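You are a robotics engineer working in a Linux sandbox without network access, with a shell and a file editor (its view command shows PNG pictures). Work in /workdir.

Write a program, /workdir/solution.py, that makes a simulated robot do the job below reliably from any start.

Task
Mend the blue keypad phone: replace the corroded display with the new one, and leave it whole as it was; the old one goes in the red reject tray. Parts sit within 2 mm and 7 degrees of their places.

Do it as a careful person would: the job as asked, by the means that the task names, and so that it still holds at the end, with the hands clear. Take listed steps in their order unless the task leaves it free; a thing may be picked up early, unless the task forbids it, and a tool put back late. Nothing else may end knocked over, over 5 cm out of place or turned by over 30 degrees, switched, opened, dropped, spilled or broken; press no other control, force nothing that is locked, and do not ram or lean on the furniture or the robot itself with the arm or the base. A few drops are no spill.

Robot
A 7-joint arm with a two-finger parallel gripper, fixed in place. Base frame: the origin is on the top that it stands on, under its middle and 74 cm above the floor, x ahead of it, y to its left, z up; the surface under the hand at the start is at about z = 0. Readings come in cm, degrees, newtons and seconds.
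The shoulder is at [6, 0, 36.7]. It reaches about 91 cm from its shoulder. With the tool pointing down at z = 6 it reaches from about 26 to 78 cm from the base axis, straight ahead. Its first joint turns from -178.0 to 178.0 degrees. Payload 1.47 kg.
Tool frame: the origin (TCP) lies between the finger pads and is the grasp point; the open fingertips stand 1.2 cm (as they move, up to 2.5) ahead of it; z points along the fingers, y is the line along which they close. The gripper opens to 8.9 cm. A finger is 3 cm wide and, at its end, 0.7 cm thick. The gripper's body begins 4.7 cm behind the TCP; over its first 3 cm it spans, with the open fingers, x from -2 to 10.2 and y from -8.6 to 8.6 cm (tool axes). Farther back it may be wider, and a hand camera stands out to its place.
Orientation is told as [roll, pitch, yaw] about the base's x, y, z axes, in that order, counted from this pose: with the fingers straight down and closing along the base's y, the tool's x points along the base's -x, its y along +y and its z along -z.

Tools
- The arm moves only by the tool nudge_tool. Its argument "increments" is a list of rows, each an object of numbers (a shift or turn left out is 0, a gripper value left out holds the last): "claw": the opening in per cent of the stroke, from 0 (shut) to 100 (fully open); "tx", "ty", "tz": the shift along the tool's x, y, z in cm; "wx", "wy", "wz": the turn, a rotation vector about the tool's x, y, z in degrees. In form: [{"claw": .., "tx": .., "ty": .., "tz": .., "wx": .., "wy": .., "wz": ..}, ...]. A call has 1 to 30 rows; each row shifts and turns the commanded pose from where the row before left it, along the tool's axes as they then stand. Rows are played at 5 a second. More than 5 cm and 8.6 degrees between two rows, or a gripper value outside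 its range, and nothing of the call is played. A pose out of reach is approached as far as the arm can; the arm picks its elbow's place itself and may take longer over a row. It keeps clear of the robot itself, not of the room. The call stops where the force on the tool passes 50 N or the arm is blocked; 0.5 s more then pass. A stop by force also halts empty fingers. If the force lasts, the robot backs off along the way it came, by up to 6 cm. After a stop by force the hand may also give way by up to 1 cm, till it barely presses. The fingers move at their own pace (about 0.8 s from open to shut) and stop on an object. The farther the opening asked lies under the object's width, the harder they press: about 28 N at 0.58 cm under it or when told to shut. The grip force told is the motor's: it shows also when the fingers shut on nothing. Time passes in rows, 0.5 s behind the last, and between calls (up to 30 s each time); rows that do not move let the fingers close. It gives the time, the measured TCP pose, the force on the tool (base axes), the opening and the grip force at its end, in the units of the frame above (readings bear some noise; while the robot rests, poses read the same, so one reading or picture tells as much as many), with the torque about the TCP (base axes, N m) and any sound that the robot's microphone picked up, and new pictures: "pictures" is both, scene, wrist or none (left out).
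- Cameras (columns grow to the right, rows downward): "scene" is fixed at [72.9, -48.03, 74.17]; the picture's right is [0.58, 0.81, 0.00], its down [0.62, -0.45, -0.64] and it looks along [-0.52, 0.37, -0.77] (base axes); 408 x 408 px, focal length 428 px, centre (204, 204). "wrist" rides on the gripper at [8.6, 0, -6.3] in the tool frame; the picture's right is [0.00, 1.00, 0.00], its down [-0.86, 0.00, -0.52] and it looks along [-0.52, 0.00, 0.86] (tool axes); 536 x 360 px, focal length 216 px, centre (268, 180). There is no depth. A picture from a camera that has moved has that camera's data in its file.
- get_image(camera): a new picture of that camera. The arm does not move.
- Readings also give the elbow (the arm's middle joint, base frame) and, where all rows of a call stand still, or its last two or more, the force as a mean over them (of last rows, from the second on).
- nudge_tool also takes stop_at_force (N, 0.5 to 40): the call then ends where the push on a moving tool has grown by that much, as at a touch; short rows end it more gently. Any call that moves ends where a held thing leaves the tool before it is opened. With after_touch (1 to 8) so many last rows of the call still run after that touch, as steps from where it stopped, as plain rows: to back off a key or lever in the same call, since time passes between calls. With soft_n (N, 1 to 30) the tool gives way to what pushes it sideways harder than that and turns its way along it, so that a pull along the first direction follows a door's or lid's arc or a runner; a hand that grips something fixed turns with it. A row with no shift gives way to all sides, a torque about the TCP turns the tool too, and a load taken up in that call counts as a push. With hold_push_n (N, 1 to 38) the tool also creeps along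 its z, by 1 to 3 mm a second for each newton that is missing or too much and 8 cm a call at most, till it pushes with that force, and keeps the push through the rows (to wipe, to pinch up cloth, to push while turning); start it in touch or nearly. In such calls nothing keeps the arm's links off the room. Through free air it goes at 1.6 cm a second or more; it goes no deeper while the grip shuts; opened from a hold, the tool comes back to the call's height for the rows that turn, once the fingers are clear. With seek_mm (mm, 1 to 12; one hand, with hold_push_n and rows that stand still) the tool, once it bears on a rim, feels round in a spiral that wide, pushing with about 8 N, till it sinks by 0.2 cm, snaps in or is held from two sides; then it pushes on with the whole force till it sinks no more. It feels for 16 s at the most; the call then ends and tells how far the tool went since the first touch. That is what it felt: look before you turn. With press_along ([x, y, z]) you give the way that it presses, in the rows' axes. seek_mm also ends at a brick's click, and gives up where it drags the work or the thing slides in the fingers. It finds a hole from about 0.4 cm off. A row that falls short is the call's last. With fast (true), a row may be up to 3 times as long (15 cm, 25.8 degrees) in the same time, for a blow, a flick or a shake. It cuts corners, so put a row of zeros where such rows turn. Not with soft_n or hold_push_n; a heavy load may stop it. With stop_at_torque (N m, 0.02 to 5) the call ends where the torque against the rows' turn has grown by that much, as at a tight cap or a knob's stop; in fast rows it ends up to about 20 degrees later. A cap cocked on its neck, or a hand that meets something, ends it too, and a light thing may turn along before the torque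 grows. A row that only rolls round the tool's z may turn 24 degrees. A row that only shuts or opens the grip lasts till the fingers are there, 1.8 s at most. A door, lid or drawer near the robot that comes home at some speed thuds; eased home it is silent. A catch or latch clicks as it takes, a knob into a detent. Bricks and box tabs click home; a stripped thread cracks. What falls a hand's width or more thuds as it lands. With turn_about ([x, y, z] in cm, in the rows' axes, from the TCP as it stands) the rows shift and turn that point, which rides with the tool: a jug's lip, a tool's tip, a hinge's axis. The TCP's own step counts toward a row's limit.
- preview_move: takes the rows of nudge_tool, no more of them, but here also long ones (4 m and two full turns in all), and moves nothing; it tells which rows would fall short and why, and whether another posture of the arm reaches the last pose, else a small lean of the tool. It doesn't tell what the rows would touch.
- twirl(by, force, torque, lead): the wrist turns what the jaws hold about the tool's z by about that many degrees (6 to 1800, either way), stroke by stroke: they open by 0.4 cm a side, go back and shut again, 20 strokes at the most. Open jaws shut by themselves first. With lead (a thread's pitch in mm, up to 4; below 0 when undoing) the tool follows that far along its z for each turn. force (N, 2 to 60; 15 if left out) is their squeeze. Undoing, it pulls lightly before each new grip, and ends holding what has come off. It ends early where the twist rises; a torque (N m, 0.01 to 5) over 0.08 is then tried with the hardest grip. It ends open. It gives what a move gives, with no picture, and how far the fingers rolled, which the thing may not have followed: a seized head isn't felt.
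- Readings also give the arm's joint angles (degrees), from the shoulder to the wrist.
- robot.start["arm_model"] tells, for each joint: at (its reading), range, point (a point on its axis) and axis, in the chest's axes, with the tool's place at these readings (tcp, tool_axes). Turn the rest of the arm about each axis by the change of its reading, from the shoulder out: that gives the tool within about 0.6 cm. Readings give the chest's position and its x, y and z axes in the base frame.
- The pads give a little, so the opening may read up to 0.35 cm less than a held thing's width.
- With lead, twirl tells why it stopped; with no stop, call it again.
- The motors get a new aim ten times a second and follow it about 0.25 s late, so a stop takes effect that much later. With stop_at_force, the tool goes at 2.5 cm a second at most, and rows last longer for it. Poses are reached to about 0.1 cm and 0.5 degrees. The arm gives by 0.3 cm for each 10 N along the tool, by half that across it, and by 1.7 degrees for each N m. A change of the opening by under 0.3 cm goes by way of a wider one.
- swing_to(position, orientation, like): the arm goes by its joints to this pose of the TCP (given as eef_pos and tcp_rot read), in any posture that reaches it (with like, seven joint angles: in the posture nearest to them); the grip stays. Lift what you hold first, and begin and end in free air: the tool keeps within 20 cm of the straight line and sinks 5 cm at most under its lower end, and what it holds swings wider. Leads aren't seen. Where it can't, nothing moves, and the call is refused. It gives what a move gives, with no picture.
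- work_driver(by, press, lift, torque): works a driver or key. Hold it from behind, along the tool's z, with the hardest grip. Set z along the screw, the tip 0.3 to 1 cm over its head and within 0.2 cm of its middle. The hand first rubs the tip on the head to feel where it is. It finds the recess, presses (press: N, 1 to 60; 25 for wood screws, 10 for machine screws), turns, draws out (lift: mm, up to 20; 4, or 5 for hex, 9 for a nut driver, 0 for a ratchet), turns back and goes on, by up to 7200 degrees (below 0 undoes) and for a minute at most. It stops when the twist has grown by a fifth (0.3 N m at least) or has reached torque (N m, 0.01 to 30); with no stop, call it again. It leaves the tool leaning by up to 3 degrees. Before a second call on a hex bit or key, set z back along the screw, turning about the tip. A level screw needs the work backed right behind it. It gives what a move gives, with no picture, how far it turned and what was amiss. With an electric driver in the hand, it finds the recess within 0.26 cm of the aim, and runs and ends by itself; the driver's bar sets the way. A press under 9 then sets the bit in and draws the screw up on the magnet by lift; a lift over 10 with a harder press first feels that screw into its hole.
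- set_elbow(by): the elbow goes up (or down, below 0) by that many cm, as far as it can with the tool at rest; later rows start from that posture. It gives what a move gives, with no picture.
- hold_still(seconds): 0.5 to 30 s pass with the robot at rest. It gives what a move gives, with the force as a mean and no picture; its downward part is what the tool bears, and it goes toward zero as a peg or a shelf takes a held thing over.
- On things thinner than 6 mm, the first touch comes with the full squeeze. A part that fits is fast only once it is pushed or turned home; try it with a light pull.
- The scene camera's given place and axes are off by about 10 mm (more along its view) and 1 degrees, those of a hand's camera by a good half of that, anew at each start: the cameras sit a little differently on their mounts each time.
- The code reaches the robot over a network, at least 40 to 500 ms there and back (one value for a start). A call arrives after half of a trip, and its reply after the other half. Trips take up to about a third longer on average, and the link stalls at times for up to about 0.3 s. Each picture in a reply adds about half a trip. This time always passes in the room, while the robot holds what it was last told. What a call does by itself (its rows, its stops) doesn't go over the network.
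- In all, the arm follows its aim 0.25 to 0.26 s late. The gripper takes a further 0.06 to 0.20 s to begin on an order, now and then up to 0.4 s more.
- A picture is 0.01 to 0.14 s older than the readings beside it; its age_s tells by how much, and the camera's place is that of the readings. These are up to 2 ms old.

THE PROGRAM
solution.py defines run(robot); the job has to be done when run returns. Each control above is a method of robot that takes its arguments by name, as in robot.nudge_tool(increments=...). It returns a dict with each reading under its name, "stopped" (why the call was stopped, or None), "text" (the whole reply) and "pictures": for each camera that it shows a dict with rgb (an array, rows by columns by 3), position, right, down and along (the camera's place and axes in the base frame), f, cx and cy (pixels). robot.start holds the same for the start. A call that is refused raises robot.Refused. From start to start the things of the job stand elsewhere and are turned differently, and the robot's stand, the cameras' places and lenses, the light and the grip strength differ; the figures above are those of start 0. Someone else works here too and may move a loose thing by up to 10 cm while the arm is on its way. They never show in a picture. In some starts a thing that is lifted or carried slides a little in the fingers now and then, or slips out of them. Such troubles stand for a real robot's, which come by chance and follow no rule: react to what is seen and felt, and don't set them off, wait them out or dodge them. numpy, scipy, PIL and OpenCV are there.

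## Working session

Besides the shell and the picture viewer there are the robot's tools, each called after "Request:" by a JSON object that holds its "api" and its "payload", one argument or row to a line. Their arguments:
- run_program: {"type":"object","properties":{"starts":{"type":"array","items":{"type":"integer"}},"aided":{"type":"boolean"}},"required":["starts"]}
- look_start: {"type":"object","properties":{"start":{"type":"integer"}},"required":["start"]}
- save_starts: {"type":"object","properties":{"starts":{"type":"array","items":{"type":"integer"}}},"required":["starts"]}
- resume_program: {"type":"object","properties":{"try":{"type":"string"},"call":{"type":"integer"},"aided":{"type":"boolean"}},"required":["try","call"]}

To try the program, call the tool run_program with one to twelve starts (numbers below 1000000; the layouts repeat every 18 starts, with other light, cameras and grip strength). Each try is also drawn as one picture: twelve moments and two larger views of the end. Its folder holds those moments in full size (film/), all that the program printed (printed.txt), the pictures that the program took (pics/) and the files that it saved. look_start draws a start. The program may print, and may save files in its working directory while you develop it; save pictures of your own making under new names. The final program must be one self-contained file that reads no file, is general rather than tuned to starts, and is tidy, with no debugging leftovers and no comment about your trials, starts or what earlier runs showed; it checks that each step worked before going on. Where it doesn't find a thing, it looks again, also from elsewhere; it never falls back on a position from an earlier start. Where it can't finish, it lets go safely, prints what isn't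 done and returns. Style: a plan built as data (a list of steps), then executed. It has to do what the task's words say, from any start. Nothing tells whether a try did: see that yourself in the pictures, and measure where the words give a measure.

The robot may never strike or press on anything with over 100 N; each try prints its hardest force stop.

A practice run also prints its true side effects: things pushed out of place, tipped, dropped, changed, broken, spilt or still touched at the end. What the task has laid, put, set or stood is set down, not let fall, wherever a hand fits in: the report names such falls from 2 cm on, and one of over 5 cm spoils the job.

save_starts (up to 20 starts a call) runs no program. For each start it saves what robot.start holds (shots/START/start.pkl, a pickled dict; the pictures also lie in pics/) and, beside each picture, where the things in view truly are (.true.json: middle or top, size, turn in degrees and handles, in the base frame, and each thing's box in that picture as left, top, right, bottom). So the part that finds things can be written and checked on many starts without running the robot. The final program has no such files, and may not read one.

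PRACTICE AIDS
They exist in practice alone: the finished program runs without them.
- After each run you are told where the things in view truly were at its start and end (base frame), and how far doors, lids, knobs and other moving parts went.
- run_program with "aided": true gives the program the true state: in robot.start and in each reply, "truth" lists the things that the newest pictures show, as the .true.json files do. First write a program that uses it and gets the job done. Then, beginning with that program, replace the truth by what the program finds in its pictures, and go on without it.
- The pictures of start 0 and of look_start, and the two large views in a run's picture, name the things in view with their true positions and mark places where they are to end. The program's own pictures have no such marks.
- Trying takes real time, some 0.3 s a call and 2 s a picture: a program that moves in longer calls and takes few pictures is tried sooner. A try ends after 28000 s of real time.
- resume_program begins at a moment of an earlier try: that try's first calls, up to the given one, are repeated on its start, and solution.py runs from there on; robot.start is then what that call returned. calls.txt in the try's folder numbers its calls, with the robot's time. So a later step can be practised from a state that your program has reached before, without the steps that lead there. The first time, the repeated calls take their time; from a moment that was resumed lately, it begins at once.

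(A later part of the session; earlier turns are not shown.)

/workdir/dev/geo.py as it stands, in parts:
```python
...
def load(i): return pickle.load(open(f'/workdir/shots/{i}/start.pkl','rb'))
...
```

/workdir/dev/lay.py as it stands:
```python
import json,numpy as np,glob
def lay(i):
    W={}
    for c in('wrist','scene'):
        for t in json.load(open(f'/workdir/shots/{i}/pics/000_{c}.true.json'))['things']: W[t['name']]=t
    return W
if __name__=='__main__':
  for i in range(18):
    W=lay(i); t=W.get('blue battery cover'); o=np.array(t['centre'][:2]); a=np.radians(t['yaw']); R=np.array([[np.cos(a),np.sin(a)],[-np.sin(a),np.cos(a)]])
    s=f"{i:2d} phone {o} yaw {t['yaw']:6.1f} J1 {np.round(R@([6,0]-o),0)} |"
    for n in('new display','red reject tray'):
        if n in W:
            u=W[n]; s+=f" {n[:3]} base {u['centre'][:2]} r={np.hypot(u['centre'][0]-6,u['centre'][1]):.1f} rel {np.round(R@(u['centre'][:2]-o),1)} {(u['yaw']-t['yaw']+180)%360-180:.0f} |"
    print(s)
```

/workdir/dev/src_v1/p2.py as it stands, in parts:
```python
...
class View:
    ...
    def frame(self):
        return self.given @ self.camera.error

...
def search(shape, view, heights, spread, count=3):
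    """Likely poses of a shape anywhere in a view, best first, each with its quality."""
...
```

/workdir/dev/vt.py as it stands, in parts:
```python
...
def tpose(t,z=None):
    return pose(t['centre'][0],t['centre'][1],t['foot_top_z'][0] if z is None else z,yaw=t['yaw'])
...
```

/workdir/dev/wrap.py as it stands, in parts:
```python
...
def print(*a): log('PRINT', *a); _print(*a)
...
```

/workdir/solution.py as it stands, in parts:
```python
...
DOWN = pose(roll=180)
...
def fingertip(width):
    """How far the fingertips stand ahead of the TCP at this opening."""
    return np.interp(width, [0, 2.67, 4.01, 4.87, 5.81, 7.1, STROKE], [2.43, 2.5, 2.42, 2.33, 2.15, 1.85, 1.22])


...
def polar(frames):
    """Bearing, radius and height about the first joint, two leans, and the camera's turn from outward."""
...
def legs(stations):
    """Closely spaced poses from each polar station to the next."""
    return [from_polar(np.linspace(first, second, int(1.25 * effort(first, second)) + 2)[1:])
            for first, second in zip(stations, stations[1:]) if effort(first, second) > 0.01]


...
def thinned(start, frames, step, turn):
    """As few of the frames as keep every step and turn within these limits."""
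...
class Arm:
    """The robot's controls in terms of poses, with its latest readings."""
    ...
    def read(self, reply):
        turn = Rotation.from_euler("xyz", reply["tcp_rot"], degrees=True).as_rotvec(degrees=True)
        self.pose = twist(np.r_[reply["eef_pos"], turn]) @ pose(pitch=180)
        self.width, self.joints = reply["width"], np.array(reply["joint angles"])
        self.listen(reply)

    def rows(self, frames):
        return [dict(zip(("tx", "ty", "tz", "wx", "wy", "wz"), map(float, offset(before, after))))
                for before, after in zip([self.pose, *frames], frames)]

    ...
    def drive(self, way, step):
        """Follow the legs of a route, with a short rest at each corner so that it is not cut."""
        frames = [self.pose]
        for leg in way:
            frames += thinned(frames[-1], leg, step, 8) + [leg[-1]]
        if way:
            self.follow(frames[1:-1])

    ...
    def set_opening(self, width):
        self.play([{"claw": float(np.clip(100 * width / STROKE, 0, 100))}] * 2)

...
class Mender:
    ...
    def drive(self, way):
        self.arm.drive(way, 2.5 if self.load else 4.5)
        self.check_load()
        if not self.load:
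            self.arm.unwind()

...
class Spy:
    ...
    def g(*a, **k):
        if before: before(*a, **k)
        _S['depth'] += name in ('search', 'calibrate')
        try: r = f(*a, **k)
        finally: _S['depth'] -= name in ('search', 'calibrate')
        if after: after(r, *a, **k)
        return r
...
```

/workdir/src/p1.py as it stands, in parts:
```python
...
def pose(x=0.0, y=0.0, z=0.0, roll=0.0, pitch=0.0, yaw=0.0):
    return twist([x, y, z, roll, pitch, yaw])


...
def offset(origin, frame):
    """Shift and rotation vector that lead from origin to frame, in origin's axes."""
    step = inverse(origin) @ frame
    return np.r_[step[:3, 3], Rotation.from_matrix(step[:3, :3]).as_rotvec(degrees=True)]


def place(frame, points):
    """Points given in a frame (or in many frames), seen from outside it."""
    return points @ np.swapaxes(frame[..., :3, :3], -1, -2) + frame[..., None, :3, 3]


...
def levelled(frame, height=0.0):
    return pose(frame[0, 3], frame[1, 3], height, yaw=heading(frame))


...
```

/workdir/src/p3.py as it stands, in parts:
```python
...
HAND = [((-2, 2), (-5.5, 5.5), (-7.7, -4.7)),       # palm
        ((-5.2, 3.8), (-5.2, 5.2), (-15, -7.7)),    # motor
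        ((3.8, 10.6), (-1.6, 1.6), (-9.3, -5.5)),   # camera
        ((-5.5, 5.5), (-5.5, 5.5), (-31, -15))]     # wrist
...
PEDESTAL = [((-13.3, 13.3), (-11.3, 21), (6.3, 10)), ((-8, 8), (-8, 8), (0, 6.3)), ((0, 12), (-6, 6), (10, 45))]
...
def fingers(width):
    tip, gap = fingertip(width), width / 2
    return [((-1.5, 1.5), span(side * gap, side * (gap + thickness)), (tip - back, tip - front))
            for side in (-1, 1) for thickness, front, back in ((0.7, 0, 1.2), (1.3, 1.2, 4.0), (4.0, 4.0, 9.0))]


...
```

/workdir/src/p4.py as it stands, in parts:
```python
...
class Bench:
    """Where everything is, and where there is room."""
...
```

```bash
cd /workdir && python -c "
import pickle,numpy as np
np.set_printoptions(precision=2,suppress=True)
s=pickle.load(open('shots/2/start.pkl','rb'))
print(s.keys()); m=s['arm_model']
for k in m: print(k, np.array(m[k]))
"; cat dev/e20.py; cat dev/vt.py; python - <<'E'
from PIL import Image
ims=[Image.open(f'/workdir/shots/{i}/pics/000_scene.png').resize((612,612),Image.LANCZOS) for i in (2,17,9,0)]
W=Image.new('RGB',(1224,1224))
for k,im in enumerate(ims): W.paste(im,(612*(k%2),612*(k//2)))
W.save('/workdir/a.png')
E
```

```text
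dict_keys(['stopped', 'text', 't', 'eef_pos', 'tcp_rot', 'contact_force', 'wrist_torque', 'width', 'finger_force', 'joint angles', 'elbow', 'chest position', 'chest axes', 'pictures', 'arm_model'])
at [-105.23  -13.16    5.38  127.17    1.34   65.94   79.47]
range [[-175.  175.]
 [-116.  118.]
 [-175.  175.]
 [  -3.  181.]
 [-175.  175.]
 [ -95.  178.]
 [-175.  175.]]
point [[  6.     0.     0.  ]
 [  6.     0.     0.  ]
 [  7.75   6.44  28.53]
 [  6.89   1.4   29.72]
 [  0.77 -32.49  22.83]
 [  0.77 -32.49  22.83]
 [ -0.62 -39.96  13.13]]
axis [[ 0.    0.    1.  ]
 [ 0.96 -0.26  0.  ]
 [ 0.06  0.22  0.97]
 [ 0.98 -0.17 -0.02]
 [-0.17 -0.9  -0.41]
 [ 0.98 -0.18  0.  ]
 [ 0.    0.   -1.  ]]
slides [False False False False False False False]
tcp [ -0.62 -39.96  -1.85]
tool_axes [[-1.  0.  0.]
 [ 0.  1.  0.]
 [ 0.  0. -1.]]
def run(robot):
    np.set_printoptions(precision=2, suppress=True, linewidth=200)
    f=open('log.txt','w')
    def L(*x): print(*x,file=f,flush=True)
    arm=Arm(robot); s=polar(arm.pose)
    for r,psi in((26,40),(31,-20),(23,-60)):
        goal=from_polar(np.array([s[0],r,8,0,0,psi]))
        arm.drive(legs([polar(arm.pose),polar(raised(goal,2))]),4.5)
        def miss(): return arm.pose[:3,3]-goal[:3,3]
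        for step,n in((.1,3),(.05,6),(.03,10),(.1,3)):
            arm.move(raised(goal,1.5)@pose(x=.3,y=.2)); arm.move(raised(goal,.9)); out=[miss()[:2]]
            arm.play([dict(tz=step)]*n,stop_at_force=2.5); out.append(miss()[:2])
            for k in range(3):
                e=offset(arm.pose,raised(goal,.6))
                arm.play([dict(tx=e[0],ty=e[1],tz=-.3)]+[dict(tz=step)]*n,stop_at_force=2.5); out.append(miss()[:2])
            out.append('|')
            for k in range(2):
                arm.play([dict(tz=step)]*n,stop_at_force=2.5); out.append(miss()[:2])
            L(r,step,*out,miss()[2].round(2))
import sys,glob,pickle,time; sys.path.insert(0,'/workdir/dev')
for f in ("p1","p2","p3","p4","p5"): exec(open(f'/workdir/src/{f}.py').read())
np.set_printoptions(precision=2,suppress=True,linewidth=200)
def toolpose(l):
    T=np.eye(4); T[:3,:3]=Rotation.from_euler('xyz',l['tcp_rot'],degrees=True).as_matrix()@np.diag([-1.,1,-1]); T[:3,3]=l['eef_pos']; return T
def mkview(d,cam):
    v=View(d['pic'],cam); v.tool=toolpose(d['last']); v.truth={t['name']:t for t in d.get('truth') or []}
    for b in fingers(d['last']['width']): v.hide(place(v.tool,corners(b)),2)
    return v
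def lv(f,cam):
    v=mkview(pickle.load(open(f,'rb')),cam); v.name=f; return v
def draw(v,items,k=3,crop=None,mask=True):
    im=cv2.resize(np.clip(v.rgb,0,255).astype(np.uint8)[...,::-1],None,fx=k,fy=k,interpolation=cv2.INTER_CUBIC)
    if mask:
        c,_=cv2.findContours(cv2.resize((v.open==0).astype(np.uint8),None,fx=k,fy=k),cv2.RETR_LIST,cv2.CHAIN_APPROX_SIMPLE); cv2.drawContours(im,c,-1,(255,0,255),1)
    for sh,T in items:
        i,px,n=visible_edges(sh,T,v)
        for p,nn in zip(px,n):
            t=nn[::-1]*[1,-1]*1.2
            cv2.line(im,tuple(np.round(((p-t)*k-.5)*16).astype(int)),tuple(np.round(((p+t)*k-.5)*16).astype(int)),(0,255,0),1,cv2.LINE_AA,4)
    if crop: im=im[crop[1]*k:crop[3]*k,crop[0]*k:crop[2]*k]
    return np.ascontiguousarray(im)
def grid(ims,cols,out='/workdir/a.png'):
    h=max(i.shape[0] for i in ims);w=max(i.shape[1] for i in ims)
    M=np.zeros((h*((len(ims)+cols-1)//cols),w*cols,3),np.uint8)
    for k,i in enumerate(ims): M[h*(k//cols):h*(k//cols)+i.shape[0],w*(k%cols):w*(k%cols)+i.shape[1]]=i
    cv2.imwrite(out,M)
def old_calibrate(views,T,cam,free_phone=True):
    for v in views: v.own=track(PHONE,T,[v],(.6,.6,.5,1,1,2))[0]
    M=[measure_edges(PHONE,v.own,v,1.5) for v in views]
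    for it in range(3):
        def err(x):
            E=cam.error@twist(x[:6]); P=T@pose(x[6],x[7],yaw=x[8]) if free_phone else T
            return np.concatenate([edge_errors(PHONE,P,v,m,v.given@E) for v,m in zip(views,M)])
        r=least_squares(err,np.zeros(9),loss='soft_l1',f_scale=.4); x=r.x
        cam.error=cam.error@twist(x[:6]); T=T@pose(x[6],x[7],yaw=x[8]) if free_phone else T
        M=[measure_edges(PHONE,T,v,1.5) for v in views]
    return T,np.median(np.abs(r.fun))

from lay import lay
def startviews(i):
    s=pickle.load(open(f'/workdir/shots/{i}/start.pkl','rb'))
    sc=View(s['pictures']['scene'],Camera()); wr=mkview(dict(pic=s['pictures']['wrist'],last=s),Camera())
    return s,sc,wr
def tpose(t,z=None):
    return pose(t['centre'][0],t['centre'][1],t['foot_top_z'][0] if z is None else z,yaw=t['yaw'])
def err(T,F,sym=360):
    o=offset(T,F); h=(heading(F)-heading(T)+sym/2)%sym-sym/2
    return np.r_[place(inverse(T),F[None,:3,3])[0],h,tilt(F)]
def rv(f,hide_load=False):
    d=pickle.load(open(f,'rb')); cam=Camera(); cam.error=d['error']; cam.table=d['table']; v=View(d['pic'],cam); v.d=d; v.tool=d['pose']; v.name=f
    v.truth={t['name']:t for t in d.get('truth') or []}
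    for b in fingers(d['width']): v.hide(place(v.tool,corners(b)),4)
    return v
```

View /workdir/a.png

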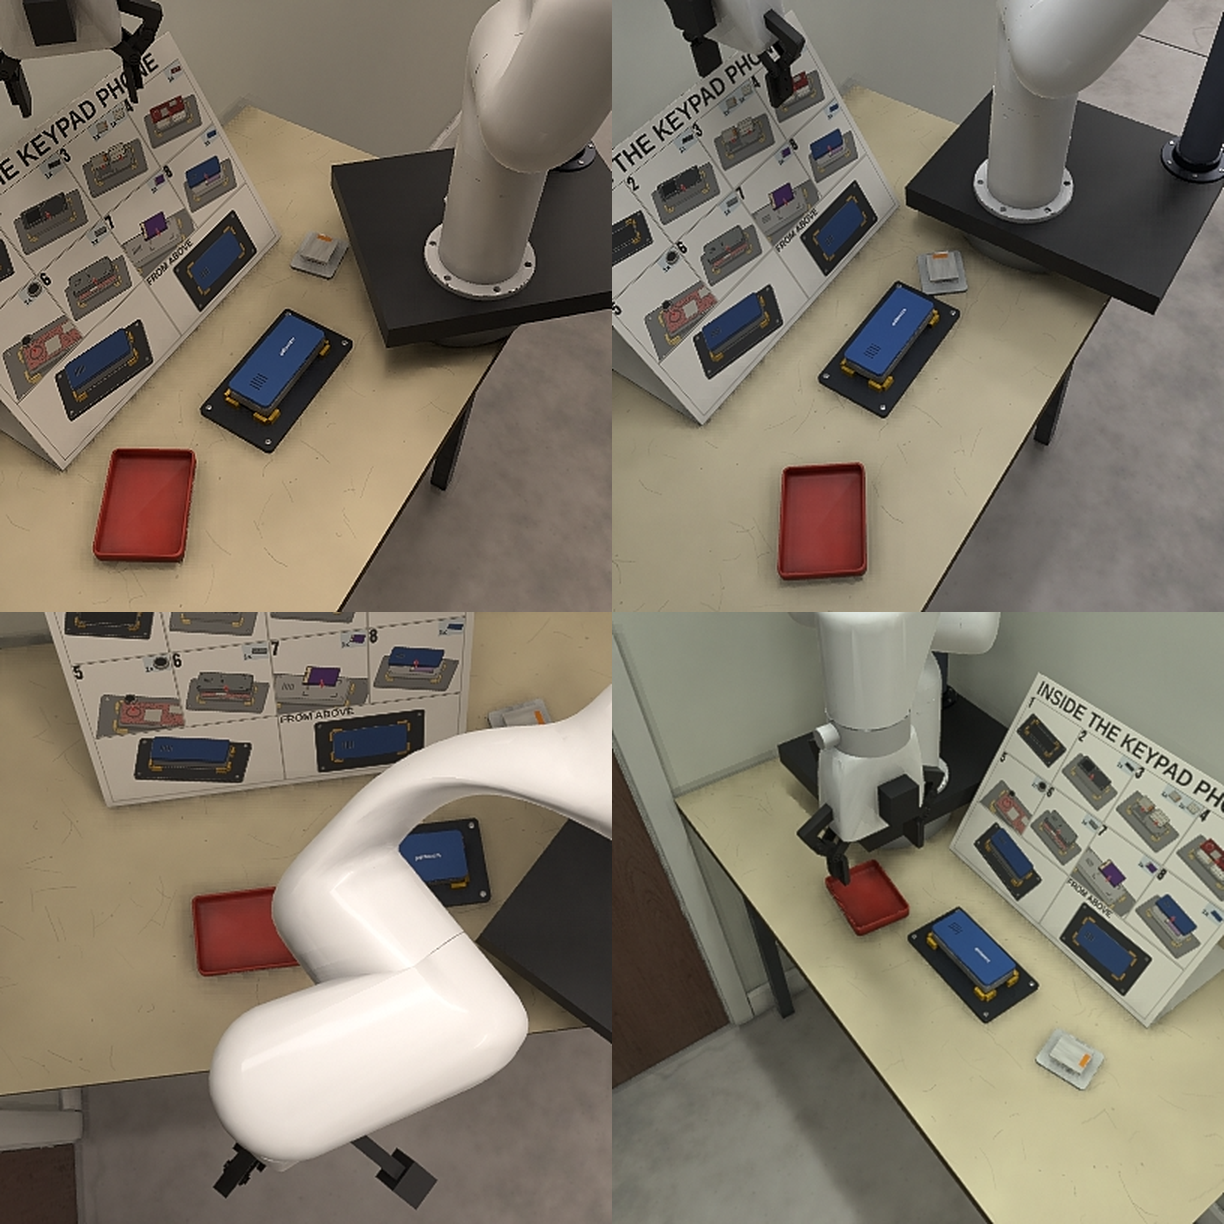

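```bash
cd /workdir && cat > dev/t9.py <<'E'
from vt import *
def mkbench(i):
    W=lay(i); b=Bench(); c=W['blue battery cover']
    b.phone.frame=tpose(c,0)
    for p in (b.cover,b.housing,b.board,b.old_display): p.frame=b.phone.frame@p.seat.frame; p.sure=p.seated=True
    b.new_display.frame=tpose(W['new display']); b.stand.frame=levelled(b.new_display.frame)
    if 'red reject tray' in W: b.tray.frame=tpose(W['red reject tray'])
    return b,W
if __name__=='__main__':
  for i in range(18):
    b,W=mkbench(i)
    l=W.get('leaflet'); 
    print(i, l and {k:l[k] for k in l if k in('centre','yaw','size','foot_top_z')}, l and offset(b.phone.frame,pose(*l['centre'][:2],yaw=l['yaw'])))
E
cd dev; python t9.py; python -c "
from lay import lay
W=lay(2)
for k in W: print(W[k])"; grep -h "leaflet" ../runs/031*/log.txt | head
```

```text
0 {'centre': [36.0, 11.2, 13.3], 'size': [42.0, 19.3, 26.5], 'yaw': 0.0, 'foot_top_z': [0.0, 26.5]} [ 1.  21.2  0.   0.   0.   0. ]
1 None None
2 {'centre': [-3.8, -41.8, 13.3], 'size': [42.0, 19.3, 26.5], 'yaw': 135.0, 'foot_top_z': [0.0, 26.5]} [-1.91 22.27  0.    0.    0.    0.  ]
3 {'centre': [-4.4, -40.3, 13.3], 'size': [42.0, 19.3, 26.5], 'yaw': 135.0, 'foot_top_z': [0.0, 26.5]} [-0.42 21.64  0.    0.    0.    0.  ]
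4 None None
5 {'centre': [-3.4, -41.3, 13.3], 'size': [42.0, 19.3, 26.5], 'yaw': 136.0, 'foot_top_z': [0.0, 26.5]} [-1.84 21.64  0.    0.    0.    1.  ]
6 {'centre': [40.6, -5.2, 13.3], 'size': [42.0, 19.3, 26.5], 'yaw': -135.0, 'foot_top_z': [0.0, 26.5]} [-0.07 22.42  0.    0.    0.   -0.  ]
7 {'centre': [0.2, -44.7, 13.3], 'size': [42.0, 19.3, 26.5], 'yaw': 135.0, 'foot_top_z': [0.0, 26.5]} [-6.79 21.5   0.    0.    0.    0.  ]
8 {'centre': [3.2, -41.7, 13.3], 'size': [42.0, 19.3, 26.5], 'yaw': 134.0, 'foot_top_z': [0.0, 26.5]} [-1.77 22.27  0.    0.    0.   -1.  ]
9 None None
10 {'centre': [40.6, 1.9, 13.3], 'size': [42.0, 19.3, 26.5], 'yaw': -135.0, 'foot_top_z': [0.0, 26.5]} [-0.07 22.42  0.    0.    0.   -0.  ]
11 {'centre': [32.2, -36.1, 13.3], 'size': [42.0, 19.3, 26.5], 'yaw': -90.0, 'foot_top_z': [0.0, 26.5]} [ 1.1 22.2  0.   0.   0.   0. ]
12 None None
13 {'centre': [5.8, -43.6, 13.3], 'size': [42.0, 19.3, 26.5], 'yaw': 134.0, 'foot_top_z': [0.0, 26.5]} [-4.95 21.78  0.    0.    0.   -1.  ]
14 {'centre': [-4.0, -41.7, 13.3], 'size': [42.0, 19.3, 26.5], 'yaw': 136.0, 'foot_top_z': [0.0, 26.5]} [ 3.32 22.27  0.    0.    0.    1.  ]
15 {'centre': [1.9, -40.4, 13.3], 'size': [42.0, 19.3, 26.5], 'yaw': 135.0, 'foot_top_z': [0.0, 26.5]} [ 0.07 22.27  0.    0.    0.    0.  ]
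16 {'centre': [35.0, 32.4, 13.3], 'size': [42.0, 19.3, 26.5], 'yaw': 0.0, 'foot_top_z': [0.0, 26.5]} [ 0.  22.4  0.   0.   0.   0. ]
17 {'centre': [29.9, -27.0, 13.3], 'size': [42.0, 19.3, 26.5], 'yaw': 179.0, 'foot_top_z': [0.0, 26.5]} [ 0.1 22.   0.   0.   0.  -1. ]
{'name': 'new display', 'centre': [-7.5, -15.8, 1.6], 'size': [4.4, 3.8, 0.5], 'yaw': 146.0, 'tilt': 0, 'foot_top_z': [1.3, 1.8], 'box': [200, 155, 226, 177]}
{'name': 'phone fascia', 'centre': [10.6, -24.7, 2.2], 'size': [12.2, 5.4, 1.2], 'yaw': 135.0, 'tilt': 0, 'foot_top_z': [1.6, 2.8], 'box': [154, 233, 215, 278]}
{'name': 'grey inner housing', 'centre': [10.6, -24.7, 2.7], 'size': [12.2, 5.4, 1.7], 'yaw': 135.0, 'tilt': 0, 'foot_top_z': [1.9, 3.6], 'box': [153, 227, 216, 278]}
{'name': 'blue battery cover', 'centre': [10.6, -24.7, 3.7], 'size': [12.2, 5.6, 0.8], 'yaw': 135.0, 'tilt': 0, 'foot_top_z': [3.3, 4.1], 'box': [153, 210, 216, 273]}
{'name': 'tray', 'top': [23.9, -41.2, 0.4], 'size': [11.4, 8.4], 'yaw': 167.0}
{'name': 'leaflet', 'centre': [-3.8, -41.8, 13.3], 'size': [42.0, 19.3, 26.5], 'yaw': 135.0, 'tilt': 0, 'foot_top_z': [0.0, 26.5], 'box': [0, 21, 188, 315]}
{'name': 'red reject tray', 'centre': [23.9, -41.2, 1.0], 'size': [12.0, 9.0, 2.0], 'yaw': 167.0, 'tilt': 0, 'foot_top_z': [0.0, 2.0], 'box': [62, 299, 131, 375]}
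{'name': 'small parts board', 'centre': [-7.5, -15.8, 0.7], 'size': [7.0, 6.0, 1.3], 'yaw': 146.0, 'tilt': 0, 'foot_top_z': [0.0, 1.3], 'box': [194, 154, 233, 187]}
[   10 c  3 cpu   6]     search leaflet 0.79 (0.12 -12.92 0.02 yaw 178.5 tilt 0.6) 0.47 (-16.57 -10.52 -0.02 yaw 171.8 tilt 0.2) 0.38 (0.55 -18.38 -0.01 yaw 146.4 tilt 0.8) 0.31 (-4.19 -15.90 0.01 yaw -164.4 tilt 0.6) TRUE (0.36 -22.62 0.00 yaw -179.9 tilt 0)
[   26 c 12 cpu  10]     track leaflet 5 q 0.70 (-0.09 12.73 0.10 yaw -0.4 tilt 0.5) from (0.25 12.70 0.00 yaw -1.5 tilt 0.0) TRUE (0.01 22.41 0.00 yaw 0.1 tilt 0)
[    7 c  3 cpu   6]     search leaflet 0.89 (1.89 -12.65 0.05 yaw 179.8 tilt 0.5) 0.46 (21.99 -11.96 -0.02 yaw -177.0 tilt 0.2) 0.43 (-41.59 -31.48 -0.04 yaw -137.1 tilt 0.1) 0.37 (21.75 -18.31 -0.01 yaw 158.4 tilt 0.1) TRUE (1.22 -22.07 0.00 yaw 179.6 tilt 0)
[   23 c 11 cpu  11]     track leaflet 5 q 0.87 (-1.93 12.55 0.12 yaw -0.1 tilt 0.7) from (-2.43 12.79 0.00 yaw 0.0 tilt 0.0) TRUE (-1.79 22.22 0.00 yaw -0.2 tilt 0)
```

```bash
cd /workdir && cat > dev/e21.py <<'E'

import pickle,time
def run(robot):
    np.set_printoptions(precision=2, suppress=True, linewidth=200)
    f=open('log.txt','w')
    def L(*x): print(*x,file=f,flush=True)
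    W={t['name']:t for t in robot.start['truth']}
    t=W['new display']; part=pose(*t['centre'][:2],1.3,yaw=t['yaw'])
    arm=Arm(robot); s=polar(arm.pose); g=polar(part@DOWN)
    up=np.r_[s[0],max(s[1],31),max(s[2],32),s[3:]]; across=np.r_[g[0],31,up[2:]]
    arm.drive(legs([s,up,across,np.r_[across[:2],32,0,0,0]]),4.5)
    def swing(like):
        ang=Rotation.from_matrix((arm.pose@pose(pitch=180))[:3,:3]).as_euler('xyz',degrees=True)
        try:
            arm.read(robot.swing_to(position=arm.pose[:3,3].tolist(),orientation=ang.tolist(),like=list(map(float,like)))); L('swing',np.array(like),arm.joints)
        except robot.Refused as e: L('refused',e)
    L(arm.joints)
    swing([g[0]-40,20,60,146,113,-36,-100]); swing([g[0],0,0,160,0,20,0])
    out=[]; t0=time.time()
    for endwise in (0,1):
        width=(3.8,4.4)[endwise]; arm.set_opening(width+.5)
        for side in (0,180):
            for lean in (0,-15,-25,-35,-45,15,25,35,45):
                for roll in (0,-12,12):
                    tip=-.45 if lean else .15
                    anchor=1.5*lean/45; height=tip+(1.5-abs(anchor))*np.sin(np.radians(abs(lean)))
                    tool=part@pose(yaw=90*endwise)@pose(0,0,height,yaw=side)@pose(roll=roll)@pose(pitch=lean)@DOWN@pose(x=-anchor,z=-fingertip(width))
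                    p=polar(tool); 
                    if polar(tool@pose(z=-10))[1]<p[1]-1: continue
                    a=polar(tool@pose(z=-7)); c=polar(arm.pose)
                    way=legs([c,np.r_[a[0],31,26,a[3:]],np.r_[a[0],max(a[1],24),a[2]+4,a[3:]],a,polar(tool@pose(z=-3.5)),p])
                    fr=thinned(arm.pose,np.concatenate(way),4,15)
                    o=robot.preview_move(increments=arm.rows(fr))
                    r=o.get('would fall short')
                    out.append(dict(tool=tool,key=(endwise,side,lean,roll),res=r,n=len(fr),width=width+.5,frames=fr))
                    L((endwise,side,lean,roll),'psi %.0f'%p[5],len(fr),r)
    L(time.time()-t0)
    pickle.dump(out,open('out.pkl','wb'))
E
cat src/p[1-3].py dev/e21.py > solution.py
```

```text
(no output)
```

Request:
{"api": "run_program", "payload": {
  "starts": [2,17],
  "aided": true
}}

```text
start 2: the program ran to its end; ended at 17 s after 79 calls; force stops 0; side effects: none; picture: runs/032_start2/film.png
truly, at the start (base frame, cm): new display middle [-7.5, -15.8, 1.6], turned 146.0 degrees; phone fascia middle [10.6, -24.7, 2.2], turned 135.0 degrees; grey inner housing middle [10.6, -24.7, 2.7], turned 135.0 degrees; blue battery cover middle [10.6, -24.7, 3.7], turned 135.0 degrees; tray top [23.9, -41.2, 0.4], turned 167.0 degrees; leaflet middle [-3.8, -41.8, 13.3], turned 135.0 degrees; red reject tray middle [23.9, -41.2, 1.0], turned 167.0 degrees; small parts board middle [-7.5, -15.8, 0.7], turned 146.0 degrees
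truly, at the end (base frame, cm): new display middle [-7.5, -15.8, 1.6], turned 146.0 degrees; phone fascia middle [10.6, -24.7, 2.2], turned 135.0 degrees; grey inner housing middle [10.6, -24.7, 2.7], turned 135.0 degrees; blue battery cover middle [10.6, -24.7, 3.7], turned 135.0 degrees; tray top [23.9, -41.2, 0.4], turned 167.0 degrees; leaflet middle [-3.8, -41.8, 13.3], turned 135.0 degrees; small parts board middle [-7.5, -15.8, 0.7], turned 146.0 degrees

start 17: the program ran to its end; ended at 35 s after 79 calls; force stops 0; side effects: none; picture: runs/032_start17/film.png
truly, at the start (base frame, cm): new display middle [16.7, -5.6, 1.6], turned -141.0 degrees; phone fascia middle [30.0, -5.0, 2.2], turned 180.0 degrees; grey inner housing middle [30.0, -5.0, 2.7], turned 180.0 degrees; blue battery cover middle [30.0, -5.0, 3.7], turned 180.0 degrees; tray top [52.8, 1.4, 0.4], turned -145.0 degrees; leaflet middle [29.9, -27.0, 13.3], turned 179.0 degrees; small parts board middle [16.6, -5.6, 0.7], turned -141.0 degrees
truly, at the end (base frame, cm): new display middle [16.7, -5.6, 1.6], turned -141.0 degrees; phone fascia middle [30.0, -5.0, 2.2], turned 180.0 degrees; grey inner housing middle [30.0, -5.0, 2.7], turned 180.0 degrees; blue battery cover middle [30.0, -5.0, 3.7], turned 180.0 degrees; tray top [52.8, 1.4, 0.4], turned -145.0 degrees; leaflet middle [29.9, -27.0, 13.3], turned 179.0 degrees; small parts board middle [16.6, -5.6, 0.7], turned -141.0 degrees; red reject tray middle [52.8, 1.4, 1.0], turned -145.0 degrees
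```

```bash
cd /workdir && for s in 2 17; do sed 's/would meet the robot.s//; s/the arm //; s/degrees/deg/g' runs/032_start$s/log.txt | grep -v ", -\?12)" | cut -c1-210; done
```

```text
[-103.8  -34.6  -23.6  146.8  -14.3   66.    12.6]
swing [-170.51   20.     60.    146.    113.    -36.   -100.  ] [-136.2  -31.7    4.9  147.2    3.1   64.2   -3. ]
swing [-130.51    0.      0.    160.      0.     20.      0.  ] [-132.5  -31.7    1.5  147.2    1.2   64.2   -1.3]
(0, 0, 0, 0) psi -83 13 row 11, 12, 13 (row 11:  body; short by 0.9 cm and 0.0 deg; no clear posture reaches the last pose from here)
(0, 0, -15, 0) psi -84 13 row 12, 13 (row 12:  body; short by 1.2 cm and 0.0 deg; no clear posture reaches the last pose from here; it does with the tool turned by [29.0, 6.0, -5.0] deg about the base axes)
(0, 0, -25, 0) psi -85 14 row 13, 14 (row 13:  body; short by 3.0 cm and 0.0 deg; no clear posture reaches the last pose from here; it does with the tool turned by [28.0, 7.0, -9.0] deg about the base axes)
(0, 0, -35, 0) psi -86 15 row 14, 15 (row 14:  body; short by 2.9 cm and 0.0 deg; no clear posture reaches the last pose from here; it does with the tool turned by [13.0, 4.0, -6.0] deg about the base axes)
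(0, 0, -45, 0) psi -87 15 row 14, 15 (row 14:  body; short by 2.3 cm and 0.0 deg; no clear posture reaches the last pose from here; it does with the tool turned by [12.0, 5.0, -8.0] deg about the base axes)
(0, 0, 15, 0) psi -83 13 row 11, 12, 13 (row 11:  body; short by 2.7 cm and 0.0 deg; no clear posture reaches the last pose from here)
(0, 0, 25, 0) psi -83 13 row 11, 12, 13 (row 11:  body; short by 3.6 cm and 0.0 deg; no clear posture reaches the last pose from here)
(0, 0, 35, 0) psi -84 13 row 10, 11, 12, 13 (row 10:  body; short by 0.4 cm and 0.0 deg; no clear posture reaches the last pose from here)
(0, 0, 45, 0) psi -84 14 row 11, 12, 13, 14 (row 11:  body; short by 3.5 cm and 0.0 deg; no clear posture reaches the last pose from here)
(0, 180, 0, 0) psi 97 14 row 12, 13, 14 (row 12:  body; short by 1.2 cm and 0.0 deg; no clear posture reaches the last pose from here)
(0, 180, -15, 0) psi 97 14 row 12, 13, 14 (row 12:  body; short by 3.0 cm and 0.0 deg; no clear posture reaches the last pose from here)
(0, 180, -25, 0) psi 97 14 row 12, 13, 14 (row 12:  body; short by 3.6 cm and 0.0 deg; no clear posture reaches the last pose from here)
(0, 180, -35, 0) psi 96 14 row 11, 12, 13, 14 (row 11:  body; short by 0.5 cm and 0.0 deg; no clear posture reaches the last pose from here)
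(0, 180, -45, 0) psi 96 15 row 11, 12, 13, 14, 15 (row 11:  body; short by 0.6 cm and 0.0 deg; no clear posture reaches the last pose from here)
(0, 180, 15, 0) psi 96 14 row 13, 14 (row 13:  body; short by 2.0 cm and 0.0 deg; no clear posture reaches the last pose from here; it does with the tool turned by [24.0, -16.0, -8.0] deg about the base axes)
(0, 180, 25, 0) psi 95 15 row 14, 15 (row 14:  body; short by 3.1 cm and 0.0 deg; no clear posture reaches the last pose from here; it does with the tool turned by [23.0, -15.0, -13.0] deg about the base axes)
(0, 180, 35, 0) psi 94 16 row 15, 16 (row 15:  body; short by 2.9 cm and 0.0 deg; no clear posture reaches the last pose from here; it does with the tool turned by [10.0, -7.0, -9.0] deg about the base axes)
(0, 180, 45, 0) psi 93 15 row 14, 15 (row 14:  body; short by 1.8 cm and 0.0 deg; no clear posture reaches the last pose from here; it does with the tool turned by [9.0, -6.0, -11.0] deg about the base axes)
(1, 0, 0, 0) psi 7 9 row 7, 8, 9 (row 7:  body; short by 2.5 cm and 0.0 deg; no clear posture reaches the last pose from here; it does with the tool turned by [17.0, 25.0, 0.0] deg about the base axes)
(1, 0, 15, 0) psi 7 9 row 9 (row 9:  body; short by 1.5 cm and 0.0 deg; no clear posture reaches the last pose from here; it does with the tool turned by [8.0, 12.0, 4.0] deg about the base axes)
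(1, 0, 25, 0) psi 7 9 None
(1, 0, 35, 0) psi 8 9 None
(1, 0, 45, 0) psi 9 10 None
(1, 180, 0, 0) psi -173 20 row 18, 19, 20 (row 18:  body; short by 2.3 cm and 0.0 deg; no clear posture reaches the last pose from here; it does with the tool turned by [29.0, 6.0, 0.0] deg about the base axes)
(1, 180, -15, 0) psi -173 20 row 19, 20 (row 19: joint 1, 7 at its end (1 is at the shoulder); short by 2.5 cm and 0.0 deg; no clear posture reaches the last pose from here; it does with the tool turned by [8.0
(1, 180, -25, 0) psi -173 20 row 17, 18, 19, 20 (row 17: joint 1, 7 at its end (1 is at the shoulder); short by 1.0 cm and 0.0 deg; another posture of reaches the last pose)
(1, 180, -35, 0) psi -172 20 None
(1, 180, -45, 0) psi -171 20 None
60.98114562034607
[-16.5 -32.1  -9.8 147.   -5.8  64.7   5.3]
swing [ -67.63   20.     60.    146.    113.    -36.   -100.  ] [-101.9   47.4  108.9  124.7  134.5  -79.2 -126.9]
swing [-27.63   0.     0.   160.     0.    20.     0.  ] [-28.9 -31.9   1.2 147.2   0.5  64.3  -0.6]
(0, 0, 0, 0) psi -113 17 row 14, 15, 16, 17 (row 14:  body; short by 3.5 cm and 0.0 deg; no clear posture reaches the last pose from here; it does with the tool turned by [3.0, 30.0, 0.0] deg about the base axe
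(0, 0, -15, 0) psi -113 17 row 15, 16, 17 (row 15:  body; short by 3.8 cm and 0.0 deg; no clear posture reaches the last pose from here; it does with the tool turned by [1.0, 15.0, -3.0] deg about the base axes
(0, 0, -25, 0) psi -112 17 row 17 (row 17:  body; short by 1.0 cm and 0.0 deg; no clear posture reaches the last pose from here; it does with the tool turned by [-9.0, 12.0, 0.0] deg about the base axes)
(0, 0, -35, 0) psi -111 17 None
(0, 0, -45, 0) psi -109 17 None
(0, 0, 15, 0) psi -112 17 row 14, 15, 16, 17 (row 14:  body; short by 3.4 cm and 0.0 deg; no clear posture reaches the last pose from here)
(0, 0, 25, 0) psi -110 18 row 15, 16, 17, 18 (row 15:  body; short by 0.6 cm and 0.0 deg; no clear posture reaches the last pose from here)
(0, 0, 35, 0) psi -108 18 row 15, 16, 17, 18 (row 15:  body; short by 0.6 cm and 0.0 deg; no clear posture reaches the last pose from here)
(0, 0, 45, 0) psi -105 19 row 15, 16, 17, 18, 19 (row 15:  body; short by 2.0 cm and 0.0 deg; no clear posture reaches the last pose from here)
(0, 180, 0, 0) psi 67 14 row 11, 12, 13, 14 (row 11: joint 4 at its end (1 is at the shoulder); short by 2.9 cm and 0.0 deg; no clear posture reaches the last pose from here; it does with the tool turned by [23
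(0, 180, -15, 0) psi 68 14 row 11, 12, 13, 14 (row 11:  body; short by 3.7 cm and 0.0 deg; no clear posture reaches the last pose from here)
(0, 180, -25, 0) psi 70 14 row 12, 13, 14 (row 12:  body; short by 3.7 cm and 0.0 deg; no clear posture reaches the last pose from here)
(0, 180, -35, 0) psi 72 15 row 12, 13, 14, 15 (row 12:  body; short by 3.8 cm and 0.0 deg; no clear posture reaches the last pose from here)
(0, 180, -45, 0) psi 75 16 row 12, 13, 14, 15, 16 (row 12:  body; short by 2.0 cm and 0.0 deg; no clear posture reaches the last pose from here)
(0, 180, 15, 0) psi 67 14 row 12, 13, 14 (row 12:  body; short by 0.8 cm and 0.0 deg; no clear posture reaches the last pose from here; it does with the tool turned by [11.0, 9.0, -4.0] deg about the base axes)
(0, 180, 25, 0) psi 68 14 row 14 (row 14:  body; short by 0.7 cm and 0.0 deg; no clear posture reaches the last pose from here; it does with the tool turned by [11.0, 9.0, -6.0] deg about the base axes)
(0, 180, 35, 0) psi 69 14 None
(0, 180, 45, 0) psi 71 14 None
(1, 0, 0, 0) psi -23 10 row 7, 8, 9, 10 (row 7:  body; short by 2.0 cm and 0.0 deg; no clear posture reaches the last pose from here; it does with the tool turned by [3.0, 30.0, 0.0] deg about the base axes)
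(1, 0, 15, 0) psi -24 11 row 10, 11 (row 10:  body; short by 3.5 cm and 0.0 deg; no clear posture reaches the last pose from here; it does with the tool turned by [-18.0, 22.0, 8.0] deg about the base axes)
(1, 0, 25, 0) psi -25 11 row 10, 11 (row 10:  body; short by 1.3 cm and 0.0 deg; no clear posture reaches the last pose from here; it does with the tool turned by [2.0, 14.0, 4.0] deg about the base axes)
(1, 0, 35, 0) psi -27 12 row 11, 12 (row 11:  body; short by 1.7 cm and 0.0 deg; no clear posture reaches the last pose from here; it does with the tool turned by [-8.0, 10.0, 9.0] deg about the base axes)
(1, 0, 45, 0) psi -30 12 row 12 (row 12:  body; short by 0.8 cm and 0.0 deg; no clear posture reaches the last pose from here; it does with the tool turned by [-13.0, -1.0, 7.0] deg about the base axes)
(1, 180, 0, 0) psi 157 21 row 18, 19, 20, 21 (row 18: joint 4 at its end (1 is at the shoulder); short by 3.9 cm and 0.0 deg; no clear posture reaches the last pose from here)
(1, 180, -15, 0) psi 156 21 row 19, 20, 21 (row 19:  body; short by 3.9 cm and 0.0 deg; no clear posture reaches the last pose from here; it does with the tool turned by [4.0, 29.0, 5.0] deg about the base axes
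(1, 180, -25, 0) psi 155 21 row 20, 21 (row 20: joint 7 at its end (1 is at the shoulder); short by 2.9 cm and 0.0 deg; no clear posture reaches the last pose from here; it does with the tool turned by [2.0, 14
(1, 180, -35, 0) psi 153 21 row 20, 21 (row 20:  body; short by 1.6 cm and 0.0 deg; no clear posture reaches the last pose from here; it does with the tool turned by [-8.0, 10.0, 9.0] deg about the base axes)
(1, 180, -45, 0) psi 150 20 row 20 (row 20:  body; short by 0.7 cm and 0.0 deg; no clear posture reaches the last pose from here; it does with the tool turned by [-7.0, 8.0, 11.0] deg about the base axes)
87.35267066955566
```

```bash
cd /workdir/dev && cat > t10.py <<'E'
from vt import *
import re
def data(pat):
    F=[];Y=[];Wd=[];D=[]
    for f in glob.glob(pat):
        for o in pickle.load(open(f,'rb')):
            r=o['res']; fr=o['frames']
            if r is None: k=len(fr); bad=None
            else:
                m=re.search(r'\(row (\d+): ([^;]*); short by ([\d.]+) cm and ([\d.]+)',r); k=int(m[1])-1; bad=m
            for x in fr[max(0,k-2):k]: F.append(x);Y.append(0);Wd.append(o['width']);D.append(0)
            if bad and 'body' in bad[2] and float(bad[4])==0: F.append(fr[k]);Y.append(1);Wd.append(o['width']);D.append(float(bad[3]))
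    return np.array(F),np.array(Y),np.array(Wd),np.array(D)
def surf(ext,step=.7):
    g=[np.linspace(a,b,max(2,int((b-a)/step)+1)) for a,b in ext]; P=np.array(np.meshgrid(*g)).reshape(3,-1).T
    e=np.array(ext); return P[((P==e[:,0])|(P==e[:,1])).any(axis=1)]
def sd(P,ext):
    e=np.array(ext); q=np.abs(P-e.mean(1))-np.ptp(e,axis=1)/2
    return np.linalg.norm(np.maximum(q,0),axis=-1)+np.minimum(q.max(-1),0)
if __name__=='__main__':
    F,Y,Wd,D=data('../runs/032_*/out.pkl'); print(len(F),Y.sum())
    parts=HAND+fingers(4.6)
    G=np.array([[sd(place(F,surf(e)),p).min(axis=1) for p in PEDESTAL] for e in parts])  # part, ped, n
    g=G.min(axis=(0,1))
    print('ok   ',np.percentile(g[Y==0],[0,1,5,10,25,50]))
    print('bad  ',np.percentile(g[Y==1],[50,75,90,95,99,100]))
    for i in np.flatnonzero(Y==1)[::3]:
        a=np.unravel_index(G[:,:,i].argmin(),G.shape[:2]); print(F[i][:3,3],polar(F[i])[1:],'d',D[i],'gap %.1f'%g[i],'sum %.1f'%(g[i]+D[i]),a[0],a[1])
E
python t10.py
```

```text
399 103
ok    [-0.8  -0.53 -0.19  0.19  1.04  2.25]
bad   [-0.18  0.32  0.74  1.16  3.54  4.18]
[ -7.5  -15.8   10.88] [ 20.78  10.88  -0.     0.   -83.49] d 0.9 gap 0.7 sum 1.6 8 0
[ -7.67 -16.31   3.53] [ 21.28   3.53 -16.41   9.95 -81.01] d 1.8 gap -0.3 sum 1.5 9 0
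[ -6.81 -16.28   4.28] [ 20.72   4.28 -34.91  -2.4  -86.56] d 2.9 gap -0.2 sum 2.7 9 0
[ -2.9  -17.26   7.44] [  19.42    7.44  -46.07   -3.62 -103.25] d 0.8 gap 0.5 sum 1.3 9 0
[-10.18 -13.99  10.03] [ 21.39  10.03  24.23   6.34 -76.22] d 3.6 gap -0.9 sum 2.7 8 0
[-12.68 -14.46  12.77] [ 23.62  12.77  33.62  10.35 -74.88] d 0.4 gap 0.7 sum 1.1 7 0
[-12.66 -13.02   9.91] [ 22.75   9.91  43.01  14.74 -74.74] d 3.5 gap -1.5 sum 2.0 8 0
[ -7.5  -15.8   10.88] [20.78 10.88 -0.   -0.   96.51] d 1.2 gap 0.7 sum 1.9 5 0
[-10.2  -16.3   10.15] [22.98 10.15 12.91 14.23 97.62] d 0.6 gap 1.2 sum 1.8 5 0
[-11.21 -15.53   9.84] [23.18  9.84 22.36 16.54 97.99] d 2.6 gap 0.5 sum 3.1 5 0
[-12.25 -14.82   9.92] [23.51  9.92 31.92 19.26 97.57] d 2.7 gap -0.2 sum 2.5 5 0
[ -6.63 -16.39   6.97] [ 20.69   6.97 -14.97  -0.93  93.49] d 2.0 gap -0.7 sum 1.3 6 0
[ -7.57 -16.39   3.63] [ 21.28   3.63 -26.35   8.4  100.26] d 1.3 gap -0.0 sum 1.3 6 0
[ -6.15 -16.75   4.62] [ 20.7    4.62 -44.93  -1.38  91.39] d 1.8 gap 0.3 sum 2.1 6 0
[ -7.09 -16.08   3.78] [ 20.73   3.78 -11.95  -1.07   5.04] d 2.0 gap 0.3 sum 2.3 9 0
[ -9.51 -16.13   8.11] [22.38  8.11  9.22 16.82 10.1 ] d 1.7 gap 0.9 sum 2.6 9 0
[ -7.26 -18.85  13.48] [  23.04   13.48  -12.     -0.23 -178.9 ] d 2.8 gap 4.2 sum 7.0 2 2
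[19.34 -6.98 11.88] [  15.06   11.88    0.      0.   -113.37] d 3.5 gap 0.2 sum 3.7 3 2
[16.91 -5.43  3.69] [  12.19    3.69  -22.98   10.11 -112.49] d 1.0 gap -0.4 sum 0.6 9 0
[16.85 -4.74  3.57] [  11.84    3.57  -45.15   11.25 -117.71] d 1.3 gap -0.4 sum 0.9 2 2
[ 16.94 -10.2   11.21] [ 14.96  11.21  24.79  -3.38 -97.27] d 0.6 gap 0.1 sum 0.7 9 2
[14.34 -9.76  9.25] [ 12.84   9.25  35.8    8.93 -98.19] d 3.7 gap -1.8 sum 1.9 8 0
[17.57 -6.67  7.94] [13.35  7.94  4.36 11.19 68.54] d 0.7 gap 0.6 sum 1.3 1 2
[14.74 -8.15 10.27] [11.95 10.27 24.79 -3.38 82.73] d 3.7 gap -2.0 sum 1.7 6 2
[ 14.82 -10.33   9.52] [13.58  9.52 35.8   8.93 81.81] d 2.9 gap -1.4 sum 1.5 5 0
[17.8  -4.72  8.32] [ 12.71   8.32 -13.16   7.25  61.63] d 0.8 gap 0.2 sum 1.0 1 2
[16.69 -4.89  3.64] [ 11.76   3.64 -36.34   5.89  61.73] d 1.0 gap -0.0 sum 1.0 6 0
[ 20.52 -10.79  12.74] [ 18.09  12.74  11.63  -2.96 -14.07] d 1.0 gap 3.6 sum 4.6 3 2
[16.44 -7.85  8.77] [ 13.06   8.77  15.25  11.66 -14.05] d 1.7 gap -0.6 sum 1.1 8 0
[17.22 -8.93  9.17] [ 14.34   9.17  17.24  21.83 -13.15] d 0.6 gap 0.1 sum 0.7 8 0
[17.09 -6.08  3.59] [ 12.65   3.59  20.74  40.88 -30.06] d 0.8 gap -0.4 sum 0.4 9 0
[17.88 -4.65  8.57] [ 12.76   8.57 -10.47   5.89 150.93] d 2.8 gap -1.1 sum 1.7 2 2
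[17.4  -5.44  4.14] [ 12.63   4.14  -4.23  18.66 153.63] d 2.8 gap -1.0 sum 1.8 6 0
[17.22 -6.22  4.23] [ 12.83   4.23  14.7   32.12 153.74] d 1.6 gap -0.7 sum 0.9 6 0
[16.65 -6.44  3.53] [ 12.45   3.53  28.67  37.98 155.11] d 1.0 gap -0.1 sum 0.9 2 2
```

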